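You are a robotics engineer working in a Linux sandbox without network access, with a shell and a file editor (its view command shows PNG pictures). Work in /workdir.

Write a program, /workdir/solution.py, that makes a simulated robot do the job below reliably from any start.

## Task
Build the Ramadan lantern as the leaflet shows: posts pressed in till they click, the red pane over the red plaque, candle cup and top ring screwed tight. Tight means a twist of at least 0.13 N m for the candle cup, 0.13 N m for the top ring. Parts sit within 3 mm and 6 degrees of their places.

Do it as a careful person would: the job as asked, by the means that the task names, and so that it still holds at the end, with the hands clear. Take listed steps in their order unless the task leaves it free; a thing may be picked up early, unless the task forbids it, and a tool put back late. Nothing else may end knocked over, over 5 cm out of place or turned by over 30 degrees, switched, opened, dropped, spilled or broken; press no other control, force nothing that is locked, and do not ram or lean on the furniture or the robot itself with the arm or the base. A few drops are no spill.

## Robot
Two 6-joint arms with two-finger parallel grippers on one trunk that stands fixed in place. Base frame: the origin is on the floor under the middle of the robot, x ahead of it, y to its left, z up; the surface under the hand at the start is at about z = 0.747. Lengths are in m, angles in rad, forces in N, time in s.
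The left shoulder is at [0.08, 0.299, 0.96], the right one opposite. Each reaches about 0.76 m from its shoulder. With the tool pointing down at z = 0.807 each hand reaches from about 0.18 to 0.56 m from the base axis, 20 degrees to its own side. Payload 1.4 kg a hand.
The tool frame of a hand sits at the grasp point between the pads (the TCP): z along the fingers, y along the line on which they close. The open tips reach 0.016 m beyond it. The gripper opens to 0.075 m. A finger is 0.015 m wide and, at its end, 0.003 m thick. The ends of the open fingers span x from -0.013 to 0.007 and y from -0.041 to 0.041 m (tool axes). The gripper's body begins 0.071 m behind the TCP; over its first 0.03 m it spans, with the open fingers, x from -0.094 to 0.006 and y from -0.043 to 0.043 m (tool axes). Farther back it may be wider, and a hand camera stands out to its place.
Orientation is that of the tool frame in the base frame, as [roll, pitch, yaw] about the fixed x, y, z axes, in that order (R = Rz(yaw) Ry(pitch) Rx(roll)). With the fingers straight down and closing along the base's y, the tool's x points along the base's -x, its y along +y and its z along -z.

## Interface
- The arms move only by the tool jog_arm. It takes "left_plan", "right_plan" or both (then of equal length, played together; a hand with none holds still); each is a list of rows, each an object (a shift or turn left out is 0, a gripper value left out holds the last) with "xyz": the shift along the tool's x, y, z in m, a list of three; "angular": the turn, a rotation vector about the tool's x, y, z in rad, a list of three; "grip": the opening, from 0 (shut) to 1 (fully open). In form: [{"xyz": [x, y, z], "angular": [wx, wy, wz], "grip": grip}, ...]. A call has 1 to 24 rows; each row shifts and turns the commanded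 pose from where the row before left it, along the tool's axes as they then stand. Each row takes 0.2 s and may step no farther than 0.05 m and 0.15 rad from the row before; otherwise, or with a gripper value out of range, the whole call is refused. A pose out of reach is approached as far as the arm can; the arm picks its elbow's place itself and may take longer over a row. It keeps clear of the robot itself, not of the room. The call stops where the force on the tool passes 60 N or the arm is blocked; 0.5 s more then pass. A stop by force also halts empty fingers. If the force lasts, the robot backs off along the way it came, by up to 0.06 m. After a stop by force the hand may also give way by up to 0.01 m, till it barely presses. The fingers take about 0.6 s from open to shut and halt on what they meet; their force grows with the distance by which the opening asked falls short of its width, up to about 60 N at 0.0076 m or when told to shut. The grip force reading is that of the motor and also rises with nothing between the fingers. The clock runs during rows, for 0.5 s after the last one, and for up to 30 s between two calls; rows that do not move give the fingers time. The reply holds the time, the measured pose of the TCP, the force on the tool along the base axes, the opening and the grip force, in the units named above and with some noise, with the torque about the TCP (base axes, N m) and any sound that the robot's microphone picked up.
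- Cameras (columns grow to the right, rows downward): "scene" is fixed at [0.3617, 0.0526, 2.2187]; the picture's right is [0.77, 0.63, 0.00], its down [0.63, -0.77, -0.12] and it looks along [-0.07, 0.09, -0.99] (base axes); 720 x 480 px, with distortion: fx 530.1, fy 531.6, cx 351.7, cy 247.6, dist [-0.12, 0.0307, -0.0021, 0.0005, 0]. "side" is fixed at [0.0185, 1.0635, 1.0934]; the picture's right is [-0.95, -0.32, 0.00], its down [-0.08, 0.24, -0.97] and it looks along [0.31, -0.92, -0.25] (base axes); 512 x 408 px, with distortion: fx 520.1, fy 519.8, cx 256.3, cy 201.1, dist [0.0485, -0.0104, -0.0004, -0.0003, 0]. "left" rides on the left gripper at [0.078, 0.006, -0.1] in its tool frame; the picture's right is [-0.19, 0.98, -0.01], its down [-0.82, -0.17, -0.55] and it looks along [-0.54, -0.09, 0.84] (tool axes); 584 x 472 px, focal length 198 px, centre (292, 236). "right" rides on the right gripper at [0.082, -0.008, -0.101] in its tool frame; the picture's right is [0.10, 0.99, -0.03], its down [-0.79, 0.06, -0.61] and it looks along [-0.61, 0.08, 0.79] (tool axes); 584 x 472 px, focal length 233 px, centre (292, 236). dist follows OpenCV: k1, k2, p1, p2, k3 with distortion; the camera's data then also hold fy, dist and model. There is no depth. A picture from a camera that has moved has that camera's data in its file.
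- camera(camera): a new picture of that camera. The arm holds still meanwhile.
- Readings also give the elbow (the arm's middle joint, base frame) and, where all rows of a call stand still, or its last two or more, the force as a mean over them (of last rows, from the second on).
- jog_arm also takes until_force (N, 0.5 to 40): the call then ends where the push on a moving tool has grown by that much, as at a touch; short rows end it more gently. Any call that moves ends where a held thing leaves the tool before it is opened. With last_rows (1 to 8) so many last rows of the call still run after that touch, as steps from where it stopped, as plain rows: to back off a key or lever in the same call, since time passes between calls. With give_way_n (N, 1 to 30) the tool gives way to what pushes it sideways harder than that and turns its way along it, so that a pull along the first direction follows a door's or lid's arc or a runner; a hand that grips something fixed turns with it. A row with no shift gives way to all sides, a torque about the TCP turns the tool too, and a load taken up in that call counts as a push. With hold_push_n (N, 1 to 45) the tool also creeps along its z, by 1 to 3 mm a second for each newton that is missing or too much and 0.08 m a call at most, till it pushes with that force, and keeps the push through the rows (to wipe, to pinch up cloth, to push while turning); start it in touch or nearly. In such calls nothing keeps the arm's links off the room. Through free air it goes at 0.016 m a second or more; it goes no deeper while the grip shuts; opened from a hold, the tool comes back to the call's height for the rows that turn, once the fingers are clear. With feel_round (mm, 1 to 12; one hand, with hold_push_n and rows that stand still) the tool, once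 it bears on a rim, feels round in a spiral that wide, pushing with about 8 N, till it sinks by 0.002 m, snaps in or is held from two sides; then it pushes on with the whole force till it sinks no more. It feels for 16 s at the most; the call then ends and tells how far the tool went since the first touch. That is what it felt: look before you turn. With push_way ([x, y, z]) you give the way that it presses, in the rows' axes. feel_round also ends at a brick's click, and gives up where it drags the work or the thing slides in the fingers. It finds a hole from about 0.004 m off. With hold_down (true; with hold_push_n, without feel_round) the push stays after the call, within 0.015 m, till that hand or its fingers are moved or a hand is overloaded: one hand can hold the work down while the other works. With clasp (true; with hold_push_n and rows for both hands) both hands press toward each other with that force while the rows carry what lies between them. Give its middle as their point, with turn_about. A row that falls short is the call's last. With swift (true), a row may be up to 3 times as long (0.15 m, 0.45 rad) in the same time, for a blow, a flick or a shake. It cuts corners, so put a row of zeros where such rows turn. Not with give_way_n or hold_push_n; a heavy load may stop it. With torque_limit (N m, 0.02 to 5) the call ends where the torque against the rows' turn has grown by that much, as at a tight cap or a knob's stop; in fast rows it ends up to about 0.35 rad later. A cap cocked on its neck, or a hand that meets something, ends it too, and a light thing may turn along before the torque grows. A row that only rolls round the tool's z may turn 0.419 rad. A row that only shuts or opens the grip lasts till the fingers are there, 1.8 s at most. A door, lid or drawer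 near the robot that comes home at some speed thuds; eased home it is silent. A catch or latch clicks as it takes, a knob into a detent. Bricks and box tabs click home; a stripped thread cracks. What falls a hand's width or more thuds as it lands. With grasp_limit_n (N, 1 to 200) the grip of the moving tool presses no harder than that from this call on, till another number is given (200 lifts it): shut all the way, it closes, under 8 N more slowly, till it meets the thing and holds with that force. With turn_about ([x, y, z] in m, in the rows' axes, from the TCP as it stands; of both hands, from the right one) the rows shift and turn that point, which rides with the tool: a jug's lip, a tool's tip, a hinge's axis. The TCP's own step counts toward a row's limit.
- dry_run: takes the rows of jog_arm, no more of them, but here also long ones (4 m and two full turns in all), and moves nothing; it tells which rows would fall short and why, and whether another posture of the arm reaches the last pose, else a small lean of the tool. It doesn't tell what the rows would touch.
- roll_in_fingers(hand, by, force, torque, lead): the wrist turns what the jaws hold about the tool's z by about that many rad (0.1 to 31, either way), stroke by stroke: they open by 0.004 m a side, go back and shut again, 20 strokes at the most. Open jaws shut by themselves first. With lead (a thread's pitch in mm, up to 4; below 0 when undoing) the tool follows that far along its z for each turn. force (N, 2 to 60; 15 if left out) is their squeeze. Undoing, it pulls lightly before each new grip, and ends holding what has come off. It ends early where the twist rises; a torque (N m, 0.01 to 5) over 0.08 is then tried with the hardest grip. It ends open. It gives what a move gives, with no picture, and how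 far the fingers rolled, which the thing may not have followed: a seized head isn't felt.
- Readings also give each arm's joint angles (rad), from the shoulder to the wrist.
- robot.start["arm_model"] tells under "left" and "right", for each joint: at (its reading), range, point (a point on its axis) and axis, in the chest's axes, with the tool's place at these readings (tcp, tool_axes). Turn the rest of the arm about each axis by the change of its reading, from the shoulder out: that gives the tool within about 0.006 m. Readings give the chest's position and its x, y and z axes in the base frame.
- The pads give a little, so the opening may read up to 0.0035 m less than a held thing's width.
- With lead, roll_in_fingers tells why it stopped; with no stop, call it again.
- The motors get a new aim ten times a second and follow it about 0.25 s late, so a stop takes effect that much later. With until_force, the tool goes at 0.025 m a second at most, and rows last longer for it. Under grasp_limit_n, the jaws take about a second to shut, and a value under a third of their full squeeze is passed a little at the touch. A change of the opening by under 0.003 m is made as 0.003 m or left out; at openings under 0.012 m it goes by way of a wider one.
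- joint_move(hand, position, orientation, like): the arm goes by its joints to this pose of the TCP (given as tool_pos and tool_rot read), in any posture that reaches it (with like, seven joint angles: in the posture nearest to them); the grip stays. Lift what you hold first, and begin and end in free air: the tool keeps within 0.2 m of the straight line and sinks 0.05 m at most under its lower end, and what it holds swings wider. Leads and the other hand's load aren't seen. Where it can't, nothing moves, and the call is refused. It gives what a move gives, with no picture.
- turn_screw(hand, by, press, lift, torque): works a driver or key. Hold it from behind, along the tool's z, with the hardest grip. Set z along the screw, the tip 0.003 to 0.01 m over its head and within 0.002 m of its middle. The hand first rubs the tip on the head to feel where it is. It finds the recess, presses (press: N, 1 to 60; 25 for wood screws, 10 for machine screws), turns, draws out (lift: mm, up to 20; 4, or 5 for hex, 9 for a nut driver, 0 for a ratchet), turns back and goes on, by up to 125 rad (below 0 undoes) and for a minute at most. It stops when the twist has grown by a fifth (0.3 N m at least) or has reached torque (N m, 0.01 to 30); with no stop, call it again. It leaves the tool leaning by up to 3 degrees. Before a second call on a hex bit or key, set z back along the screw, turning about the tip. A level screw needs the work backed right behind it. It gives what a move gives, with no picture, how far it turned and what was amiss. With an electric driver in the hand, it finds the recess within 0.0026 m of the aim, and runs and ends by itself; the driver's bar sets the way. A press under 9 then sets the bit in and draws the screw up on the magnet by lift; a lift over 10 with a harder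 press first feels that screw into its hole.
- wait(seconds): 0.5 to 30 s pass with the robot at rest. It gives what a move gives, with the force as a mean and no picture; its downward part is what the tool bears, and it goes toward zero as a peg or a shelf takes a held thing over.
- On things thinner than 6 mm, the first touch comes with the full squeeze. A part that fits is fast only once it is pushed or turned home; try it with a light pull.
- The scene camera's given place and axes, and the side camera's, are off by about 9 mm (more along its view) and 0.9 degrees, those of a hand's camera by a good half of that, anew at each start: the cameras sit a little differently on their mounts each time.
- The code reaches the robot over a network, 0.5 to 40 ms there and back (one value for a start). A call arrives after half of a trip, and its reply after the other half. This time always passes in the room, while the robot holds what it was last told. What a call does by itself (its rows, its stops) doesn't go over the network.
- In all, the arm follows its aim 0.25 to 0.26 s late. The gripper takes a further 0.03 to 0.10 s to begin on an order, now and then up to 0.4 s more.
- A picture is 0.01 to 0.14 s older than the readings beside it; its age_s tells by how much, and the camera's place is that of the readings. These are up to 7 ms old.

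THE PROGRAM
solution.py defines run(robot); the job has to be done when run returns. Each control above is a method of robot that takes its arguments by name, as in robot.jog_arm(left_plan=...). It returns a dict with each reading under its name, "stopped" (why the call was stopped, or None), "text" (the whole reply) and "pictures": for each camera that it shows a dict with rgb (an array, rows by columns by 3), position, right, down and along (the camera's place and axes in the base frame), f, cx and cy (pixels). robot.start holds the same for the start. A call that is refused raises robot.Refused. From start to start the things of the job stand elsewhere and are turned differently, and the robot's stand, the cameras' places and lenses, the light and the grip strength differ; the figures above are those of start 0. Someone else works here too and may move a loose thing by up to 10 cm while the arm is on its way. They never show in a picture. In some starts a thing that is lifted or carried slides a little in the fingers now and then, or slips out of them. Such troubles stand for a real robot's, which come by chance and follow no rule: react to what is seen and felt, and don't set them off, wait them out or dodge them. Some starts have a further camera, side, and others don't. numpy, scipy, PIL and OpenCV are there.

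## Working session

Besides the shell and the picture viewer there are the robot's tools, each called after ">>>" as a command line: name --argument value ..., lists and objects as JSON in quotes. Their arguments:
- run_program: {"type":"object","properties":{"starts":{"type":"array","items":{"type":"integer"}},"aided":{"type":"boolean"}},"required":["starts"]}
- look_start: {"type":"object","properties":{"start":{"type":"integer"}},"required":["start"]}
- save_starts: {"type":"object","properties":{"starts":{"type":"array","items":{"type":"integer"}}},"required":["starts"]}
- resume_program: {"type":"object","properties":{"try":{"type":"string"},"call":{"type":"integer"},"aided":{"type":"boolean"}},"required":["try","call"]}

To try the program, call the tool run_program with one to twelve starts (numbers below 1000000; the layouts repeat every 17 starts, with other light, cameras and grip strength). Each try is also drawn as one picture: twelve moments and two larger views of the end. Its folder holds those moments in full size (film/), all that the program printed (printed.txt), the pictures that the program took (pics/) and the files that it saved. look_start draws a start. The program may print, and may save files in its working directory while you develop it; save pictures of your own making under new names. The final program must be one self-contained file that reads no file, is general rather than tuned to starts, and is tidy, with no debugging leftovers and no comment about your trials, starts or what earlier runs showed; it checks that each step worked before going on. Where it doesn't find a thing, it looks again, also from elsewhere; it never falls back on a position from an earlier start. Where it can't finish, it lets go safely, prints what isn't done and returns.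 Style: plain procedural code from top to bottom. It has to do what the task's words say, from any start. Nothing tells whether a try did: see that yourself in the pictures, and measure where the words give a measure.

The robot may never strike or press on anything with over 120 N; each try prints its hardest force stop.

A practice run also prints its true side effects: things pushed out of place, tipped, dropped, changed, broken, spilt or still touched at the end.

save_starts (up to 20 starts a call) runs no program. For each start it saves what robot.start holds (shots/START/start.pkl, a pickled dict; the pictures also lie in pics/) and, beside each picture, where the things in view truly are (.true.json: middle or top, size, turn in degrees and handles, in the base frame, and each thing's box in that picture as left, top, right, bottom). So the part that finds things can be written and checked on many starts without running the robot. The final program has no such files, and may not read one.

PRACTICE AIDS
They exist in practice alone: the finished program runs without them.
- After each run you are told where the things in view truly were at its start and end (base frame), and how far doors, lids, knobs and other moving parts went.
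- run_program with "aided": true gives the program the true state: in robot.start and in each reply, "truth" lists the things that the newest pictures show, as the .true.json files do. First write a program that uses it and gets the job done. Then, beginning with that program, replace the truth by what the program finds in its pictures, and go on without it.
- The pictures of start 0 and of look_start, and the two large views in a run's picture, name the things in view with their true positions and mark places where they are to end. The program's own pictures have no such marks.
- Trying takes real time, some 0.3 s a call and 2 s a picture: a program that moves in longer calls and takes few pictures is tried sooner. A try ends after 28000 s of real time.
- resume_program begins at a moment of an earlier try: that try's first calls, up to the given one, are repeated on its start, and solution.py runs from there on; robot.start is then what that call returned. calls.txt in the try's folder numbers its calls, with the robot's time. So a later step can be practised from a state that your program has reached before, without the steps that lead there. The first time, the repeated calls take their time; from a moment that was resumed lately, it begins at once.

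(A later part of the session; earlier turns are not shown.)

```bash
cd /workdir && cat src/g_motion.py src/f_planning.py
```

```text
# ---------------------------------------------------------------- moving and looking
# A step that doesn't work raises RuntimeError, with what was seen or felt.

GIVE = 1 / np.array([400, 400, 400, 20, 20, 15])   # how far a motor falls behind its aim, rad per N m
STILL = {'xyz': [0, 0, 0]}


def require(condition, trouble):
    if not condition:
        raise RuntimeError(trouble)


def reading(hand, name):
    return WORLD['reply'][f'{hand}_{name}']


def read_pose(hand):
    return pose(Rotation.from_euler('xyz', reading(hand, 'tool_rot')).as_matrix(), reading(hand, 'tool_pos'))


def lens_pose(picture):
    u, _, vt = np.linalg.svd(np.column_stack([picture['right'], picture['down'], picture['along']]))
    return pose(u @ vt, picture['position'])


def posture(hand):
    return inverse(hand, read_pose(hand))


def tool(hand):
    return true_pose(hand, posture(hand), ARM[hand])


def jog(hand, rows, **options):
    """Plays some rows, and keeps track of the load: where it is, whether it has clicked home or has been lost."""
    arm = ARM[hand]
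    for first in range(0, len(rows), 24):
        reply = WORLD['reply'] = WORLD['robot'].jog_arm(**{hand + '_plan': rows[first:first + 24]}, **options)
        trouble = reply['stopped'] or 'out of reach' in reply['text'] and 'out of reach'
        for side, load in [(side, ARM[side]['load']) for side in HANDS if ARM[side]['load']]:
            load['T'] = tool(side) @ load['hold'] if side == hand else load['T']
            load['fast'] |= load['kind'] == 'post' and 'snap' in str(reply.get('heard'))
            if reading(side, 'width') < load['width'] / 2:
                ARM[side]['load'], trouble = None, f"the {load['name']} has slipped out"
                load['T'] = raised(load['T'], WORLD['table'] - skin(load)[:, 2].min())
        if trouble:
            arm.update(aim=posture(hand), goal=tool(hand), lag=np.zeros(6))
            raise RuntimeError(trouble)


def drive(hand, aims, still=0):
    """Leads the motors' aims through some postures."""
    poses = [forward(hand, ARM[hand]['aim'])]
    for a, b in zip([ARM[hand]['aim'], *aims], aims):
        coarse = np.array([forward(hand, q) for q in np.linspace(a, b, 7)])
        steps = np.linalg.inv(coarse[:-1]) @ coarse[1:]
        count = int(6 * max(norm(steps[:, :3, 3]).max() / 0.042, norm(rotvec(steps[:, :3, :3])).max() / 0.13)) + 1
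        poses += [forward(hand, q) for q in np.linspace(a, b, count + 1)[1:]]
    steps = [inv(A) @ B for A, B in zip(poses, poses[1:])]
    rows = [{'xyz': D[:3, 3].tolist(), 'angular': rotvec(D[:3, :3]).tolist()} for D in steps]
    ARM[hand]['aim'] = aims[-1]
    jog(hand, rows + [STILL] * still)


def set_jaws(hand, opening, force=200):
    jog(hand, [{'grip': min(float(opening) / OPEN, 1.0)}], grasp_limit_n=force)


def pushing(hand, q, force):
    """How far the aims have to lie beyond a posture for the pads to push down with a force."""
    places, axes, R = skeleton(q)
    levers = places[5] - R @ (WRIST - PAD * UP) - places
    return (GIVE + ARM[hand]['flex']) * np.cross(levers, axes)[:, 2] * force


def aims_for(hand, poses, force=0.0):
    postures = [joints_for(hand, T, 0.0) for T in poses]
    require(all(q is not None for q in postures), f"the {hand} hand can't reach that far")
    ARM[hand]['goal'] = poses[-1]
    return [q + ARM[hand]['lag'] + pushing(hand, q, force) for q in postures]


def glide(hand, T, step=0.012, force=0.0, still=0):
    """Moves the tool in a straight line."""
    drive(hand, aims_for(hand, line(ARM[hand]['goal'], T, step), force), still)


def twist(hand, point, angle, force=0.0):
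    """Turns the tool clockwise about the upright through a point."""
    turns = np.linspace(0, -angle, int(abs(angle) / 0.125) + 2)[1:]
    drive(hand, aims_for(hand, [about(point, rz(turn)) @ ARM[hand]['goal'] for turn in turns], force))


def off_goal(hand):
    """How far the foot of the load, or the middle of the pads, is from where it should be."""
    tip = ARM[hand]['load']['hold'][:3, 3] if ARM[hand]['load'] else PAD * UP
    return apply(tool(hand), tip) - apply(ARM[hand]['goal'], tip)


def home_in(hand, T, tolerance=0.4 * MM):
    """Moves the tool in a straight line, then shifts the aims till it really is there."""
    arm = ARM[hand]
    glide(hand, T, 0.008)
    for _ in range(6):
        note('     home', off_goal(hand) * 1000, reading(hand, 'force'), level=2 if norm(reading(hand, 'force')) > 8 or _ == 5 else 3)  # DEV
        if norm(off_goal(hand) * [1, 1, 0.5]) < tolerance:
            break
        require(norm(off_goal(hand)) < 0.003 or norm(reading(hand, 'force')) < 14, f'the {hand} hand has met something')
        arm['lag'] = arm['lag'] + 0.6 * (joints_for(hand, T, 0.0) - posture(hand))
        arm['lag'] /= max(1, np.abs(arm['lag']).max() / 0.15)
        glide(hand, T)


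def solids_now(hand):
    return arm_solids(hand, posture(hand), reading(hand, 'width'))


def room_for(hand):
    return obstacles(all_but(ARM[hand]['load']), [solids_now(OTHER[hand])])


def way_to(hand, q, detours=150):
    return route(hand, posture(hand), q, reading(hand, 'width'), room_for(hand), ARM[hand]['load'], detours)


def travel(hand, q, still=1):
    """Takes an arm to a posture, round whatever is in the way."""
    arm = ARM[hand]
    require(q is not None, f"the {hand} hand can't reach that far")
    if effort(posture(hand), q) > 0.015:
        way = way_to(hand, q)
        require(way, f'no free way for the {hand} arm')
        arm.update(goal=true_pose(hand, q, arm), lag=np.zeros(6), amend=np.eye(4))
        drive(hand, [b for a, b in zip([posture(hand), *way], way) if norm(b - a) > 1e-6], still)


def park(hand):
    """Takes an arm aside; the other one first, if that is in its way."""
    for side in [hand] if way_to(hand, PARKED[hand]) else [OTHER[hand], hand]:
        travel(side, PARKED[side], 0)


def look(hand):
    arm, picture = ARM[hand], WORLD['robot'].camera(camera=hand)['pictures'][hand]
    view = {'hand': hand, 'q': inverse(hand, lens_pose(picture) @ inv(arm['bracket'])), 'rgb': picture['rgb'],
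            'f': arm['f'], 'slack': 0.2, 'width': reading(hand, 'width'),
            'other': (posture(OTHER[hand]), reading(OTHER[hand], 'width'))}
    place_views([view])
    return {**view, 'T': arm['amend'] @ view['T']}


def survey_postures(hand, first):
    """Postures of all sorts, high over the table, that look at the whole bench."""
    postures = []
    for i, heading in enumerate(np.linspace(*{'left': (1.35, -0.85), 'right': (-0.6, 1.0)}[hand], 22), first):
        far, high, tilt, lean, roll = (0.5 + i * np.array([0.618, 0.414, 0.732, 0.449, 0.16])) % 1
        R = pointing(heading, 0.65 * tilt) @ rx(0.9 * lean - 0.45) @ rz(1.6 * np.sin(2 * np.pi * roll))
        reached = (joints_for(hand, pose(R, FOOT[hand] + rz(heading) @ [reach, 0, 0.09 * high - 0.005]), 0.06)
                   for reach in np.arange(0.26 + 0.08 * far + 0.05 * tilt, 0.2, -0.02))
        postures += [q for q in reached if q is not None][:1]
    return postures


def wake(robot):
    WORLD.update(robot=robot, reply=robot.start, errors=np.zeros(2 * len(ARM_SPREAD)), table=0.75,
                 furniture=TRUNK, built=[], missed=[], troubles=0)
    make_shapes(1.0)
    for hand in HANDS:
        picture = robot.start['pictures'][hand]
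        ARM[hand] = {'bracket': inv(read_pose(hand)) @ lens_pose(picture), 'f': picture['f'], 'load': None,
                     'aim': posture(hand), 'goal': read_pose(hand), 'lag': np.zeros(6), 'amend': np.eye(4)}
        ARM[hand].update(arm_from(np.zeros(len(ARM_SPREAD)), hand))


def find_all(views, points):
    """Finds the leaflet, the plinth, the furniture and the parts."""
    THINGS.clear()
    learn_greys(views)
    require(find_leaflet(views, points), 'the leaflet is not to be seen')
    level_on(THINGS['leaflet'], views)
    WORLD['panes'] = read_leaflet(views)
    require(find_plinth(views), 'the plinth is not to be seen')
    level_on(THINGS['plinth'], views)
    WORLD['built'] = [THINGS['plinth']]
    require(turn_to_plaque(views), 'the red plaque is not to be seen')
    blocks = find_blocks(views, BOARD * WORLD['mm'], np.multiply((250, 280), WORLD['mm']), 0.003, 2)
    blocks += find_blocks(views, 0.085, (0.22, 0.286), 0.016, 1)
    trunk = pose(rz(bearing(foot('left') - foot('right')) - QUARTER), foot('left')) @ shift(*-FOOT['left'])
    WORLD['furniture'] = np.array([*placed(TRUNK, trunk), *map(faces_of, blocks)])
    find_parts(PARTS, views, bench())
    find_parts([name for name in PARTS if name not in THINGS or THINGS[name]['gone']], views, bench())


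def survey(views):
    """Looks all over the bench, adding to some views; calibrates the arms from them, and finds what is there."""
    for hand in HANDS:
        drive(hand, [PARKED[hand]])
    for hand, first in product(HANDS, [len(views)]):
        for q in survey_postures(hand, first):
            drive(hand, [q], 2)
            views.append(look(hand))
        drive(hand, [PARKED[hand]])
    keep('survey', views)  # DEV
    find_all(views, calibrate(views))
    checkpoint('survey')  # DEV


# ---------------------------------------------------------------- keeping clear

TRUNK = np.array([faces_of(block(-0.3, 0.16, -0.44, 0.44, 0.6, 0.86)), faces_of(block(-0.1, 0, -0.04, 0.04, 0.8, 1.6))]
                 + [faces_of(np.vstack([circle(0.055, -0.1), circle(0.055, 0.09)]) + FOOT[hand]) for hand in HANDS])
BALL = unit(np.vstack([np.eye(3), -np.eye(3), block(-1, 1, -1, 1, -1, 1)]))
LINK_RADIUS = 0.042
ARM_MARGIN = np.repeat([0.008, 0.025], [9, 10])[:, None, None] * [0, 0, 0, 1]
OPEN = 0.075
TUCKED = [np.array([0, -0.1, 1.45, 1.3, 0, 0]), np.array([0, -0.6, 1.7, 1.2, 0, 0]), np.array([0, 0.1, 1.0, 1.1, 0, 0])]
PARKED = {'left': TUCKED[0] + [0.9, 0, 0, 0, 0, 0], 'right': TUCKED[0] - [0.7, 0, 0, 0, 0, 0]}


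def links(hand, q):
    """Points along an arm, from its shoulder to its wrist."""
    places = apply(ARM[hand]['base'], FOOT[hand] + skeleton(q + ARM[hand]['offset'])[0])
    return np.vstack([np.linspace(places[1], places[2], 5), np.linspace(places[2], places[3], 5)[1:], places[4]])


def arm_solids(hand, q, width):
    balls = [np.c_[BALL, -BALL @ centre - LINK_RADIUS] for centre in links(hand, q)]
    return np.vstack([placed(gripper(hand, width)['faces'], true_pose(hand, q, ARM[hand])), balls])


def obstacles(things, arms=()):
    """What to keep clear of: the furniture, some things and, with room to spare, some arms' solids."""
    return {'faces': np.vstack([WORLD['furniture'], solids_of(things)] + [faces - ARM_MARGIN for faces in arms]),
            'skin': np.vstack([np.zeros((0, 3))] + [skin(thing) for thing in things])}


def gap_to(room, points, faces):
    """The gap between a body, given by its skin and its solids, and the obstacles or the table."""
    centre = points.mean(0)
    reach = norm(points - centre).max() + 0.04
    near_faces = room['faces'][(room['faces'] @ np.r_[centre, 1]).max(1) < reach]
    near_skin = room['skin'][norm(room['skin'] - centre) < reach]
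    return min(distance(points, near_faces).min(), distance(near_skin, faces).min(initial=0.04),
               points[:, 2].min() - WORLD['table'])


def clearance(hand, q, width, room, load=None, slack=0.0):
    """The smallest gap round an arm and its load. The fingertips count as farther off by the slack."""
    T, shape = true_pose(hand, q, ARM[hand]), gripper(hand, width)
    faces = placed(shape['faces'], T)
    gaps = [gap_to(room, apply(T, shape['fingers']), faces[[0, 2]]) + slack,
            gap_to(room, apply(T, shape['body']), np.delete(faces, [0, 2], 0)),
            distance(links(hand, q)[3:], room['faces']).min() - LINK_RADIUS,
            distance(apply(forward(hand, q), np.vstack(shape['solids'])), TRUNK).min()]
    if load:
        carried = {'kind': load['kind'], 'T': T @ load['hold']}
        gaps.append(gap_to(room, skin(carried), solids_of([carried])))
    return min(gaps)


def effort(a, b):
    """About how far a hand travels between two postures, its turn counted in."""
    return norm((b - a) * [0.45, 0.45, 0.4, 0.3, 0.25, 0.15])


def escapes(hand, q):
    """A posture itself, and those with the tool drawn up from it, or back."""
    T, found = true_pose(hand, q, ARM[hand]), [q]
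    for way in (UP, -T[:3, 2]):
        reached = (joints_for(hand, shift(*far * way) @ T) for far in (0.12, 0.08, 0.04))
        found += [escape for escape in reached if escape is not None][:1]
    return found


def route(hand, start, goal, width, room, load, detours):
    """Postures that lead from one to another with nothing in the way, or None. The gap round the arm has to widen
    with the distance from the ends, quickly if it can."""
    gap = cache(lambda *q: clearance(hand, np.array(q), width, room, load))

    def clear(a, b, widening):
        for q in np.linspace(a, b, int(effort(a, b) / 0.02) + 2):
            if gap(*q) < min(0.028, *(gap(*end) - 0.002 + widening(effort(q, end)) for end in (start, goal))):
                return False
        return b[2] > FOREARM_BEND + 0.2

    def lifted(q, tucked, share):
        return q + share * (tucked - q) * [0, 1, 1, 1, 1, 0]

    rng, shares = np.random.default_rng(WORLD['troubles']), (0, 0.25, 0.55, 1)
    ways = [[start, first, lifted(first, tucked, a), lifted(last, tucked, b), last, goal]
            for first, last, tucked, a, b in product(escapes(hand, start), escapes(hand, goal), TUCKED, shares, shares)]
    ways.sort(key=lambda way: effort(np.array(way[:-1]), way[1:]).sum())
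    for _ in range(detours):
        tucked = TUCKED[rng.integers(len(TUCKED))]
        asides = [lifted(q, tucked, rng.uniform(0, 0.6)) + rng.normal(0, 0.2, 6) for q in (start, goal)]
        first, last = np.clip(asides, Q_LOW + 0.1, Q_HIGH - 0.1)
        ways.append([start, first, lifted(first, tucked, 1), lifted(last, tucked, 1), last, goal])
    for widening, way in product([lambda far: 0.1 * far, lambda far: 0.1 * far ** 2 - 0.002], ways):
        if all(clear(a, b, widening) for a, b in zip(way, way[1:])):
            return way[1:]
    return None


# ---------------------------------------------------------------- choosing grasps and viewpoints

# Per kind, in mm: the heights at which the pads may take it, the handiest first, each with its width there.
GRIPS = {'cup': [(23, 32), (6, 18)],
         'candle': [(35, 22), (49, 22), (25, 22), (12, 22)],
         'post': [(90, 16), (106, 16), (65, 16), (42, 16), (20, 16)],
         'pane': [(87, 3), (100, 3), (60, 3), (30, 3), (7, 3)],
         'roof': [(61, 42)],
         'ring': [(6, 22), (LOOP_MIDDLE, 2 * WIRE)]}
DEPTH = {'cup': STUD, 'candle': CUP_TOP - CUP_FLOOR, 'post': PEG, 'pane': PANE_TOP + 1, 'roof': SKIRT, 'ring': STUD}
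SCREWED, LONG = ('cup', 'ring'), ('candle', 'post', 'pane')
PAD, APPROACH, STROKE_OPENING, FIRST_TURN = 0.009, 0.035, 0.052, 0.4
HAND_OVER = 3.0   # what it costs to pass a part to the other hand
TILTS = np.radians([15, 0, 25, 35, -15, -30, 45, 52, 60, 67, 75, -45, -60, -70, -80, 82, 90, -90, 104])
< truncated lines 320-336 >
...lse:
        count = SYMMETRY[kind] if kind in ('post', 'pane') else 24
        ways = product(bearing(thing['T'][2]) + np.arange(count) * 2 * np.pi / count, TILTS, [0], [0],
                       [0.012 if kind == 'pane' else 0.016], range(1 + (kind in LONG)))
    for heading, tilt, back, skew, spare, site in ways:
        height, width = GRIPS[kind][int(site)]
        shallow = (back / 6 * (width > 10) + 2 * (thing['T'][2, 2] < 0.7)) * MM
        flat = width < 10 or kind == 'post'
        back = 0 if width > 10 else back if kind == 'pane' else LOOP - 3
        skew *= flat * (1 if kind == 'ring' else 0.6)
        heading -= wrap(heading, 2 * np.pi / SYMMETRY[kind]) if flat else 0
        point = rz(heading) @ [-back * np.sign(tilt), 0, height + min(0.15 * back, 2)] * mm
        G = grasp(point, heading, tilt) @ shift(0, 0, -min(shallow, 0.005))
        oddness = 3 * abs(skew) + 0.01 * back + 60 * (0.016 - spare + shallow) + 0.7 * int(site)
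        yield {'cost': 0.5 * (tilt - 0.25) ** 2 + oddness, 'at': about(point, rz(skew)) @ G, 'hold': inv(G),
               'width': width * mm, 'opening': width * mm + spare + (0.011 if kind == 'post' else 0.025) * abs(skew)}


def fits(kind, hand, option):
    """Whether the hand touches a part with its pads alone."""
    shape, held = gripper(hand, option['width'] + 0.004), {'kind': kind, 'T': option['hold']}
    return (distance(shape['skin'], solids_of([held])).min() > 0 and distance(skin(held), shape['faces']).min() > 0
            and distance(skin(held), shape['faces'][4:]).min() > 0.005)


def strain(q):
    """How near a posture is to the joints' limits and to a straight elbow."""
    return np.square(np.maximum(1 - np.r_[q - Q_LOW, Q_HIGH - q, (q[2] - FOREARM_BEND - 0.2) / 2] / 0.25, 0)).sum()


def cost_of(hand, T, heights, width=None, room=None, slack=0.004, least=0.006):
    """What it costs to hold the tool at some heights over a pose: endless where it can't, more where it is tight."""
    postures = []
    for height in heights:
        postures.append(joints_for(hand, raised(T, height)))
        if postures[-1] is None:
            return np.inf
    gap = min(clearance(hand, q, width, room, slack=slack) for q in postures) if room else 1
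    tightness = np.interp(gap / MM, [-6, 6, 9, 12, 18], [22, 2, 1.1, 0.5, 0])
    return np.inf if gap < least else max(map(strain, postures)) + tightness


def pick_options(thing, batches=8):
    """The grasps that can be reached from above with about level jaws, cheapest first. Those like one that has
    missed cost more. Batch after batch is tried, with less and less room asked for, till a cheap one is found."""
    room, slack, options = obstacles(all_but(thing)), 0.004 if thing['T'][2, 2] > 0.7 else 0.01, []
    for batch in range(batches):
        if any(option['cost'] < batch for option in options):
            break
        for option in grasps(thing, batch):
            T = thing['T'] @ option['at']
            for hand in HANDS if abs(T[2, 1]) < 0.2 + 0.05 * batch and T[2, 2] < -0.1 else ():
                cost = cost_of(hand, T, (0, APPROACH), option['opening'], room, slack, 0.002 * min(1, 5 - batch))
                cost += option['cost'] + 8 * T[2, 1] ** 2
                cost += sum(2 * np.exp(-np.square((T - missed) * [2, 2, 2, 120]).sum()) for missed in WORLD['missed'])
                coming = {'hold': inv(raised(T, 0.015)) @ thing['T'], 'width': option['opening'] - 0.006}
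                if cost < np.inf and fits(thing['kind'], hand, option) and fits(thing['kind'], hand, coming):
                    options.append({**option, 'cost': cost, 'hand': hand})
    return sorted(options, key=lambda option: option['cost'])


def like_turns(kind):
    """In how many ways, turned about its axis, a part is tried in its seat."""
    return SYMMETRY[kind] if kind in ('post', 'pane', 'roof') else 24


def place_option(kind, hand, hold, seats, room=None):
    """The cheapest of a held part's like poses in some seats: cost and pose. The far seats come first, and poses
    in which the hand doesn't hide the part from the other arm."""
    count, best = like_turns(kind), (np.inf, None)
    heights, width = (0.003 * (kind in SCREWED), DEPTH[kind] * WORLD['mm'] + 0.02), GRIPS[kind][0][1] * WORLD['mm']
    stages, slack = ((0, width), (-FIRST_TURN * (kind in SCREWED), width + 0.01)), 0.004 if kind == 'pane' else 0.008
    for T in [seat @ pose(rz(2 * np.pi * k / count)) for seat in seats for k in range(count)]:
        q, place = joints_for(hand, T @ inv(hold)), T[:3, 3]
        hiding = unit(apply(T @ inv(hold), WRIST) - place) @ unit(foot(OTHER[hand]) - place)
        cost = np.inf if q is None else 0.1 * q[5] ** 2 + 0.06 / norm(place - foot(hand)) + 0.4 * max(hiding - 0.5, 0)
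        if cost < np.inf and cost + strain(q) < best[0]:
            cost += max(cost_of(hand, T @ pose(rz(turn)) @ inv(hold), heights, opening, room, slack)
                        for turn, opening in stages)
            best = min(best, (cost, T), key=lambda pair: pair[0])
    return best


def transfer(kind, options, seats, room=None):
    """The cheapest of some grasps for taking a part and putting it into a seat: cost and grasp."""
    best = (np.inf, None)
    for option in options:
        if option['cost'] + 0.1 < best[0]:
            cost = option['cost'] + min(HAND_OVER, place_option(kind, option['hand'], option['hold'], seats, room)[0])
            best = min(best, (cost, option), key=lambda pair: pair[0])
    return best


def foot(hand):
    return apply(ARM[hand]['base'], FOOT[hand])


def showing_poses(hand, room):
    """Free poses of a tool over the bench that the other hand can get at too, the easiest first."""
    found, rng = [], np.random.default_rng(WORLD['troubles'])
    ways = rng.uniform([0.3, 0.06, 0.1, -1.3, -0.3, -2], [1.1, 0.3, 0.3, 1.3, 2, 2], (5000, 6))
    for *spot, heading, tilt, roll in ways:
        point = apply(bench()[0], spot)
        far = max(norm(point - foot(side)) for side in HANDS)
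        if far < 0.62 and len(found) < 300 and distance([point], room['faces'])[0] > 0.08:
            T = pose(pointing(bearing(point - foot(hand)) + heading, tilt, roll), point)
            cost = max(cost_of(hand, T @ shift(0, 0, -back), (0,), OPEN, room) for back in (0, APPROACH))
            found += [(cost + 2 * far + spot[2], T)] if cost < 0.7 else []
    return [T for _, T in sorted(found, key=lambda pair: pair[0])]


def meetings(kind, giver, held, wanted, poses, room):
    """Those of some grasps with which the other hand can take a held part over, each with a pose for the giver."""
    taker, own = OTHER[giver], placed(gripper(giver, held['width'] + 0.012)['faces'], inv(held['hold']))
    for option in wanted:
        apart = distance(apply(option['at'], gripper(taker, option['opening'])['skin']), own).min() > 0.006
        coming = [held['hold'] @ option['at'] @ shift(0, 0, -back) for back in (0, APPROACH)]
        for T in poses[giver] if apart else ():
            postures = [joints_for(taker, T @ at, 0.12) for at in coming]
            if all(q is not None for q in postures):
                giving = joints_for(giver, T)
                faces = np.vstack([room['faces'], arm_solids(giver, giving, held['width']) - ARM_MARGIN])
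                if (min(clearance(taker, q, option['opening'], {**room, 'faces': faces}) for q in postures) > 0
                        and clearance(giver, giving, held['width'], room, {**held, 'kind': kind}) > 0.02):
                    yield {**option, 'hand': taker}, T
                    break


def hand_over_option(thing, giver, seats, forced):
    """How the other hand may take a load over: to put it in itself, or else to give it back in one of several better
    grasps, or else, if forced, in any way."""
    kind, taker, room, upright = thing['kind'], OTHER[giver], obstacles(all_but(thing)), {**thing, 'T': np.eye(4)}
    ways = [{**way, 'at': inv(way['hold']), 'opening': way['width'] + 0.02}
            for way in [*grasps(upright, 0), *islice(grasps(upright, 1), 400)]]
    ways = sorted((way for way in ways if fits(kind, taker, way)), key=lambda way: way['cost'])
    poses = {hand: showing_poses(hand, room) for hand in HANDS}
    good = {hand: [way for way in ways[:200] if place_option(kind, hand, way['hold'], seats, room)[0] < 2]
            for hand in HANDS}
    for found in meetings(kind, giver, thing, good[taker], poses, room):
        return found
    best = (-1 if forced else 0, None)
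    for found in meetings(kind, giver, thing, ways, poses, room):
        returns = len(list(islice(meetings(kind, taker, found[0], good[giver], poses, room), 5)))
        best = max(best, (returns, found), key=lambda pair: pair[0])
        if returns == min(5, len(good[giver])):
            break
    note('   returns', best[0])  # DEV
    return best[1]


def resting_option(thing, hand, seats=()):
    """The best way to set a load down on free table, to be taken anew for some seats: cost and tool pose."""
    kind, held, room, found = thing['kind'], thing['T'], obstacles(all_but(thing)), [(np.inf, None)]
    rng = np.random.default_rng(WORLD['troubles'])
    ways = rng.uniform([0.35, 0.08, 0, 0, 0], [0.85, 0.38, 2 * np.pi, 2 * np.pi, len(RESTS[kind])], (9000, 5))
    for x, y, heading, spin, rest in ways:
        R = rz(heading) @ RESTS[kind][int(rest)] @ rz(spin - wrap(spin, 2 * np.pi / like_turns(kind)))
        thing['T'] = bench()[0] @ shift(x, y, 0) @ resting(kind, R)
        T = raised(thing['T'] @ inv(thing['hold']), 0.003 * (R[2, 2] < 0.7))
        if abs(T[2, 1]) < 0.2 and distance(skin(thing), room['faces']).min() > 0.015:
            cost = cost_of(hand, T, (0, APPROACH), thing['width'] + 0.012, room, 0.01)
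            cost += 2 * abs(R[2, 0]) * (kind == 'ring')
            if cost < np.inf:
                found.append((cost / 4 + (transfer(kind, pick_options(thing, 1), seats, room)[0] if seats else 0), T))
                if min(cost for cost, _ in found) < 1.5 + len(found) / 30:
                    break
    thing['T'] = held
    return min(found, key=lambda pair: pair[0])


def stroke_option(hand, point, room=None):
    """The best clockwise stroke about the upright through a point: worth, tilt, first and last heading."""
    best = (0, 0, 0, 0)
    for tilt in (0.25, 0.45, 0, 0.65, 0.85, -0.25):
        first, headings = None, bearing(point - foot(hand)) + np.linspace(1.8, -1.8, 19)
        for heading in headings if best[0] < 3.4 - abs(tilt - 0.25) else ():
            if cost_of(hand, grasp(point, heading, tilt), (0.006,), STROKE_OPENING, room) < 2:
                first = heading if first is None else first
                best = max(best, (first - heading - abs(tilt - 0.25), tilt, first, heading))
            else:
                first = None
    return best


def seat_of(name, number=0):
    """Where a part belongs, in the plinth's frame; a post in the socket with the given number."""
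    mm, kind = WORLD['mm'], kind_of(name)
    if kind == 'post':
        return pose(p=square(SOCKET, PLINTH_TOP - PEG)[number] * mm)
    if kind == 'pane':
        return pose(rz((2, 3, 1, 0)[WORLD['panes'].index(name)] * QUARTER)) @ shift(0, -SOCKET * mm, PLINTH_TOP * mm)
    roof = POST_TOP - PEG - SKIRT
    return shift(0, 0, (PLINTH_TOP + {'cup': 0, 'candle': CUP_FLOOR, 'roof': roof, 'ring': roof + DOME_TOP}[kind]) * mm)


def seats_for(name):
    """The seats that are still free for a part."""
    seats = [seat_of(name, number) for number in range(4 if name in POSTS else 1)]
    taken = [inv(THINGS['plinth']['T']) @ thing['T'] for thing in WORLD['built'] if thing['kind'] == 'post']
    return [seat for seat in seats if all(norm((seat - T)[:3, 3]) > 0.02 for T in taken)]


def building_spot():
    """A free pose for the plinth, turned clockwise from where it is, at which the hands can do all the rest."""
    plinth, spots, best = THINGS['plinth'], [], (np.inf, None)
    room = obstacles(all_but(plinth, THINGS['cup']))
    names = [name for name in (*PANE_COLOURS, 'post 1', 'roof', 'candle') if name in THINGS]
    options = {name: pick_options(THINGS[name]) for name in names}
    options = {name: found[:8] + found[8::len(found) // 8 + 1] for name, found in options.items() if found}
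    for x, y in product(np.arange(-0.3, 0.31, 0.02), np.arange(-0.285, -0.08, 0.02)):
        spot = np.r_[apply(THINGS['leaflet']['T'], [x, y, 0])[:2], plinth['T'][2, 3]]
        way = np.linspace(plinth['T'][:3, 3], spot, 4)[1:, None] + circle(0.094, 0.008, 24) * WORLD['mm'] / MM
        tight = max(0, 0.012 - distance(way.reshape(-1, 3), room['faces']).min())
        crowded = max(0, 0.16 - distance([spot + 0.08 * UP], room['faces'])[0])
        far = {hand: norm((spot - foot(hand))[:2]) for hand in HANDS}
        stretch = sum(max(0, far[found[0]['hand']] - 0.42) ** 2 for found in options.values())
        cost = 200 * tight + 15 * crowded + 300 * (min(far.values()) - 0.35) ** 2 + 30 * stretch
        spots.append((cost + 3 * norm(spot - plinth['T'][:3, 3]), *spot))
    for cost, *spot in sorted(spots)[:8]:
        loop = spot + seat_of('ring')[:3, 3] + LOOP_MIDDLE * WORLD['mm'] * UP
        cost += (3.6 - max(stroke_option(hand, loop)[0] for hand in HANDS)) ** 2 / 2
        for turn in np.arange(8) * np.pi / 12 if cost < best[0] else ():
            T = pose(rz(-turn) @ plinth['T'][:3, :3], spot)
            costs = [transfer(kind_of(name), found, [T @ seat_of(name)])[0] - found[0]['cost']
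                     for name, found in options.items()]
            best = min(best, (cost + 0.1 * turn + sum(costs), T, costs), key=lambda pair: pair[0])
    note('spot', best[0], np.array(best[2]))  # DEV
    return best[1]


def viewpoints(hand, points, others, other_arm, floor):
    """Postures from which a hand's camera sees some points: worth, posture and the direction of its view."""
    arm, target, room, found = ARM[hand], points.mean(0), obstacles(THINGS.values(), [other_arm]), []
    rng, corners = np.random.default_rng(WORLD['troubles']), np.vstack(gripper(hand, OPEN)['solids'])
    ways = rng.uniform([-1.4, -0.2, -2.2, -0.6, -0.6], [1.4, 1.4, 2.2, 0.6, 0.1], (1200, 5))
    for n, (heading, tilt, roll, *aside) in enumerate(ways):
        R, sight, away = pointing(bearing(target - foot(hand)) + heading, tilt, roll), unit(np.r_[aside, 1]), 0.15
        while away < 0.45 and (n < 240 or sum(worth for worth, *_ in found) < 60):
            T = pose(R, target) @ shift(*-apply(arm['mount'], sight * away))
            q = joints_for(hand, T, 0.1)
            gap = 0 if q is None else min(clearance(hand, q, OPEN, room), apply(T, corners)[:, 2].min() - floor + 0.015)
            if gap > 0.03:
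                view = {'hand': hand, 'T': T @ arm['mount'], 'f': arm['f'], 'width': OPEN, 'hands': other_arm}
                found.append((share_seen(view, points, others) ** 2 / away, q, view['T'][:3, :3] @ sight))
                break
            away += 0.06 - 1.5 * gap
    return found
```

```bash
cd /workdir && grep -n "Trouble" runs/040_start102/log.txt | head; n=$(grep -n "Trouble" runs/040_start102/log.txt | head -1 | cut -d: -f1); sed -n "$((n-8)),\$p" runs/040_start102/log.txt | cut -c1-200 | head -70; ls runs/040_start102/*state* 
```

```text
132:Trouble: the post 3 has slipped out.
148:Trouble: no free way for the left arm.
150:Trouble: no free way for the left arm.
152:Trouble: no free way for the left arm.
154:Trouble: no free way for the left arm.
156:Trouble: no free way for the left arm.
#327 seated candle 1.111 [-1.32  0.11  0.34] [-0.22  0.39 -0.18]
#327    TRUE []
#327 == candle: sim 514s real 1238s cpu 146s pics 81
#336 closer post 3 1.1 [ 0.02 -1.4   0.41] [-0.36  0.17 -1.28]
#336 option 0.182 left 15.0 [ 0.  0. 90.]
#339 pregrasp 1.102 0.3 [-0.81  0.77  0.7 ]
#344 gripped 0.015 F [0.11 0.11 1.84] M [0.0, 0.04, 0.0] w 0.014
#347    >> {'stopped': 'stopped in row 17 (left hand): the held thing left the tool; the commanded pose is now the measured one', 'heard': 'thud', 'stopped in row 17 (left hand)': 'the held thing left
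Trouble: the post 3 has slipped out.
#347 == trouble347: sim 575s real 1376s cpu 173s pics 85
#354 closer post 3 0.128 [-5.34 11.19 27.38] [  4.49 -11.64   2.49]
#368    try post 3 [227.84 498.24 808.39] 0.552 0.188
#368    try post 3 [302.52 414.72 761.98] 1.085 0.3
#374 closer post 3 1.02 [1.12 0.83 0.48] [ 0.08 -0.21 -0.11]
#374 option 5.068 left 90.0 [-0.    2.12 90.  ]
#377 pregrasp 1.066 0.3 [-0.42 -0.34  0.22]
#382 gripped 0.015 F [-0.21  0.07  0.18] M [0.0, -0.02, -0.02] w 0.014
#384    returns 5
#384 handover left [ 0.    0.   39.65] [ 0.    0.77 -0.64]
#393    held 1 0.782 [-0.24  0.92 -0.83] [ 0.11  0.09 -0.24]
#399 gripped 0.015 F [ 1.09 -1.54  0.14] M [-0.09, -0.03, 0.01] w 0.014
#402 handover right [-0.   -0.   84.97] [-0.   -0.26 -0.97]
#410    held 1 0.664 [ 0.81  0.35 -2.67] [ 0.46 -0.29 -0.21]
#417 gripped 0.015 F [-0.82  0.41  1.54] M [-0.01, 0.13, 0.07] w 0.014
Trouble: no free way for the left arm.
#420 == trouble420: sim 791s real 1807s cpu 255s pics 104
Trouble: no free way for the left arm.
#420 == trouble420: sim 791s real 1818s cpu 258s pics 104
Trouble: no free way for the left arm.
#420 == trouble420: sim 791s real 1823s cpu 260s pics 104
Trouble: no free way for the left arm.
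#420 == trouble420: sim 791s real 1828s cpu 262s pics 104
Trouble: no free way for the left arm.
Traceback (most recent call last):
  File "solution.py", line 2186, in persist
    step(*arguments)
    ~~~~^^^^^^^^^^^^
  File "solution.py", line 2208, in mount
    put_on(name)
    ~~~~~~^^^^^^
  File "solution.py", line 2045, in put_on
    seat = bring(hand, on_plinth(seats))
  File "solution.py", line 1937, in bring
    travel(hand, joints_for(hand, raised(T @ inv(thing['hold']), DEPTH[thing['kind']] * WORLD['mm'] + 0.02)))
    ~~~~~~^^^^^^^^^^^^^^^^^^^^^^^^^^^^^^^^^^^^^^^^^^^^^^^^^^^^^^^^^^^^^^^^^^^^^^^^^^^^^^^^^^^^^^^^^^^^^^^^^^^
  File "solution.py", line 1566, in travel
    require(way, f'no free way for the {hand} arm')
    ~~~~~~~^^^^^^^^^^^^^^^^^^^^^^^^^^^^^^^^^^^^^^^^
  File "solution.py", line 1444, in require
    raise RuntimeError(trouble)
RuntimeError: no free way for the left arm

During handling of the above exception, another exception occurred:

Traceback (most recent call last):
  File "solution.py", line 2288, in run
    try: _run(Proxy(robot))
         ~~~~^^^^^^^^^^^^^^
  File "solution.py", line 2238, in run
    undone = build() if persist(survey, []) else ['whole lantern']
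             ~~~~~^^
  File "solution.py", line 2226, in build
    done = persist(mount, name)
  File "solution.py", line 2191, in persist
    checkpoint(f"trouble{DEV['calls']}")  # DEV
    ~~~~~~~~~~^^^^^^^^^^^^^^^^^^^^^^^^^^
  File "solution.py", line 2266, in checkpoint
    if DEV['n'] > DEV['retries']: raise KeyError('too many troubles')
                                  ^^^^^^^^^^^^^^^^^^^^^^^^^^^^^^^^^^^
KeyError: 'too many troubles'
runs/040_start102/state_candle.pkl
runs/040_start102/state_cup.pkl
runs/040_start102/state_end.pkl
runs/040_start102/state_overcandle.pkl
runs/040_start102/state_overcup.pkl
runs/040_start102/state_survey.pkl
runs/040_start102/state_trouble347.pkl
runs/040_start102/state_trouble420.pkl
```

```bash
cd /workdir && cat tools/env.py && sed -n 100,125p src/f_planning.py
```

```text
import os
os.environ['OPENBLAS_NUM_THREADS']='1'
import sys,glob,pickle,time
sys.path.insert(0,'/workdir/tools')
from v import grid
for f in sorted(glob.glob('/workdir/src/*.py')): exec(compile(open(f).read(),f,'exec'))
cv2.setNumThreads(1)
np.set_printoptions(precision=2,suppress=True,linewidth=200)
VERB=[1]
def note(*a,level=1):
    if level<=VERB[0]: print(*[round(float(x),3) if isinstance(x,(float,np.floating)) else x for x in a])
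def short(n): return n.replace('lantern ', '').replace(' glass pane', '').replace('corner ', '').replace('candle cup', 'cup').replace('top ', '')
def load_survey(s):
    arm,views=pickle.load(open(sorted(glob.glob(f'/workdir/runs/*_start{s}/survey.pkl'))[0],'rb'))
    ARM.clear();SHAPES.clear();THINGS.clear();WORLD.clear();ARM.update(arm);WORLD['errors']=np.zeros(48)
    for h in HANDS: ARM[h].update(arm_from(np.zeros(24),h))
    WORLD.update(furniture=TRUNK,missed=[],troubles=0,table=0.75)
    for v in views: v['other']=(PARKED[OTHER[v['hand']]],0.075);v['slack']=0.2
    place_views(views);make_shapes(1.0)
    th={}
    for v in views:
        for t in v.pop('truth') or []:
            L=th.setdefault(short(t['name']),[])
            if all(norm(np.array(t['centre'])-u['centre'])>0.01 for u in L): L.append(t)
    return views,th
def load_cal(s):
    views,th=load_survey(s);arm,WORLD['errors'],P=pickle.load(open(f'/workdir/view/cal/{s}.pkl','rb'));[ARM[h].update(arm_from(x,h)) for h,x in zip(HANDS,WORLD['errors'].reshape(2,-1))];place_views(views)
    return views,th,P
def draw(v,things,zoom=4,pad=14,size=360):
    M=[]
    for t in things:
        o=outline(t['kind'],apply(inv(t['T']),v['T'][:3,3]));M.append(apply(t['T'],o[:,:3]))
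    M=np.vstack(M);ok=~hidden(M,v['T'][:3,3],np.vstack([solids_of(things),in_the_way(v,all_but(*things))]))
    uv=project(v,M);a=np.clip(uv.min(0)-pad,0,[570,460]).astype(int);b=np.clip(uv.max(0)+pad,a+8,[584,472]).astype(int)
    zoom=size/max(b-a)
    im=cv2.resize((255*(v['rgb'][a[1]:b[1],a[0]:b[0]]/255.)**0.8).astype(np.uint8),None,fx=zoom,fy=zoom,interpolation=cv2.INTER_CUBIC)
    for p in (uv[ok]-a+0.5)*zoom-0.5:
        if np.abs(p).max()<5000: cv2.circle(im,tuple(np.round(p*16).astype(int)),12,(0,255,255),-1,cv2.LINE_AA,4)
    return im[::-1,::-1]
def load_stage(s,tag='p'):
    views,th,P=load_cal(s);a,w,t=pickle.load(open(f'/workdir/view/cal/{tag}{s}.pkl','rb'))[:3];ARM.update(a);WORLD.update(w);THINGS.update(t);place_views(views);make_shapes(w['mm']/MM)
    return views,th,P
def load_state(path):
    calls,arm,world,things,extra=pickle.load(open(path if path[0]=='/' or path.startswith('runs') else '/workdir/runs/'+path,'rb'))
    ARM.clear();SHAPES.clear();THINGS.clear();WORLD.clear();ARM.update(arm);WORLD.update(world);THINGS.update(things);make_shapes(WORLD['mm']/MM);WORLD.setdefault('missed',[]);WORLD.setdefault('troubles',0)
    return extra
def load_keep(path,first=0):
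    views=load_state(path);d=os.path.dirname(path if path[0]=='/' or path.startswith('runs') else '/workdir/runs/'+path)
    F=sorted((f for f in glob.glob(d+'/pics/*.png') if '/000_' not in f),key=lambda f:int(os.path.basename(f).split('_')[0]))
    for v in views: v.setdefault('slack',1.0 if 'closer' in path else 0.2);v['rgb']=cv2.imread(F[v['pic']])[...,::-1].copy()
    return views

# Per kind, in mm: the heights at which the pads may take it, the handiest first, each with its width there.
GRIPS = {'cup': [(23, 32), (6, 18)],
         'candle': [(35, 22), (49, 22), (25, 22), (12, 22)],
         'post': [(90, 16), (106, 16), (65, 16), (42, 16), (20, 16)],
         'pane': [(87, 3), (100, 3), (60, 3), (30, 3), (7, 3)],
         'roof': [(61, 42)],
         'ring': [(6, 22), (LOOP_MIDDLE, 2 * WIRE)]}
DEPTH = {'cup': STUD, 'candle': CUP_TOP - CUP_FLOOR, 'post': PEG, 'pane': PANE_TOP + 1, 'roof': SKIRT, 'ring': STUD}
SCREWED, LONG = ('cup', 'ring'), ('candle', 'post', 'pane')
PAD, APPROACH, STROKE_OPENING, FIRST_TURN = 0.009, 0.035, 0.052, 0.4
HAND_OVER = 3.0   # what it costs to pass a part to the other hand
TILTS = np.radians([15, 0, 25, 35, -15, -30, 45, 52, 60, 67, 75, -45, -60, -70, -80, 82, 90, -90, 104])


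def grasp(point, heading, tilt):
    """The tool's pose with the middle of its pads at a point."""
    return pose(pointing(heading, tilt), point) @ shift(0, 0, -PAD)


def grasps(thing, batch):
    """Options for taking a thing. After the first batch the jaws may lie off a flat thing's middle, stand askew
    to it, open less or lie lower."""
    kind, mm = thing['kind'], WORLD['mm']
    if batch:
        ways = np.random.default_rng(batch).uniform([0, -1.5, -10, -1.2, 0.008, -len(GRIPS[kind])],
```

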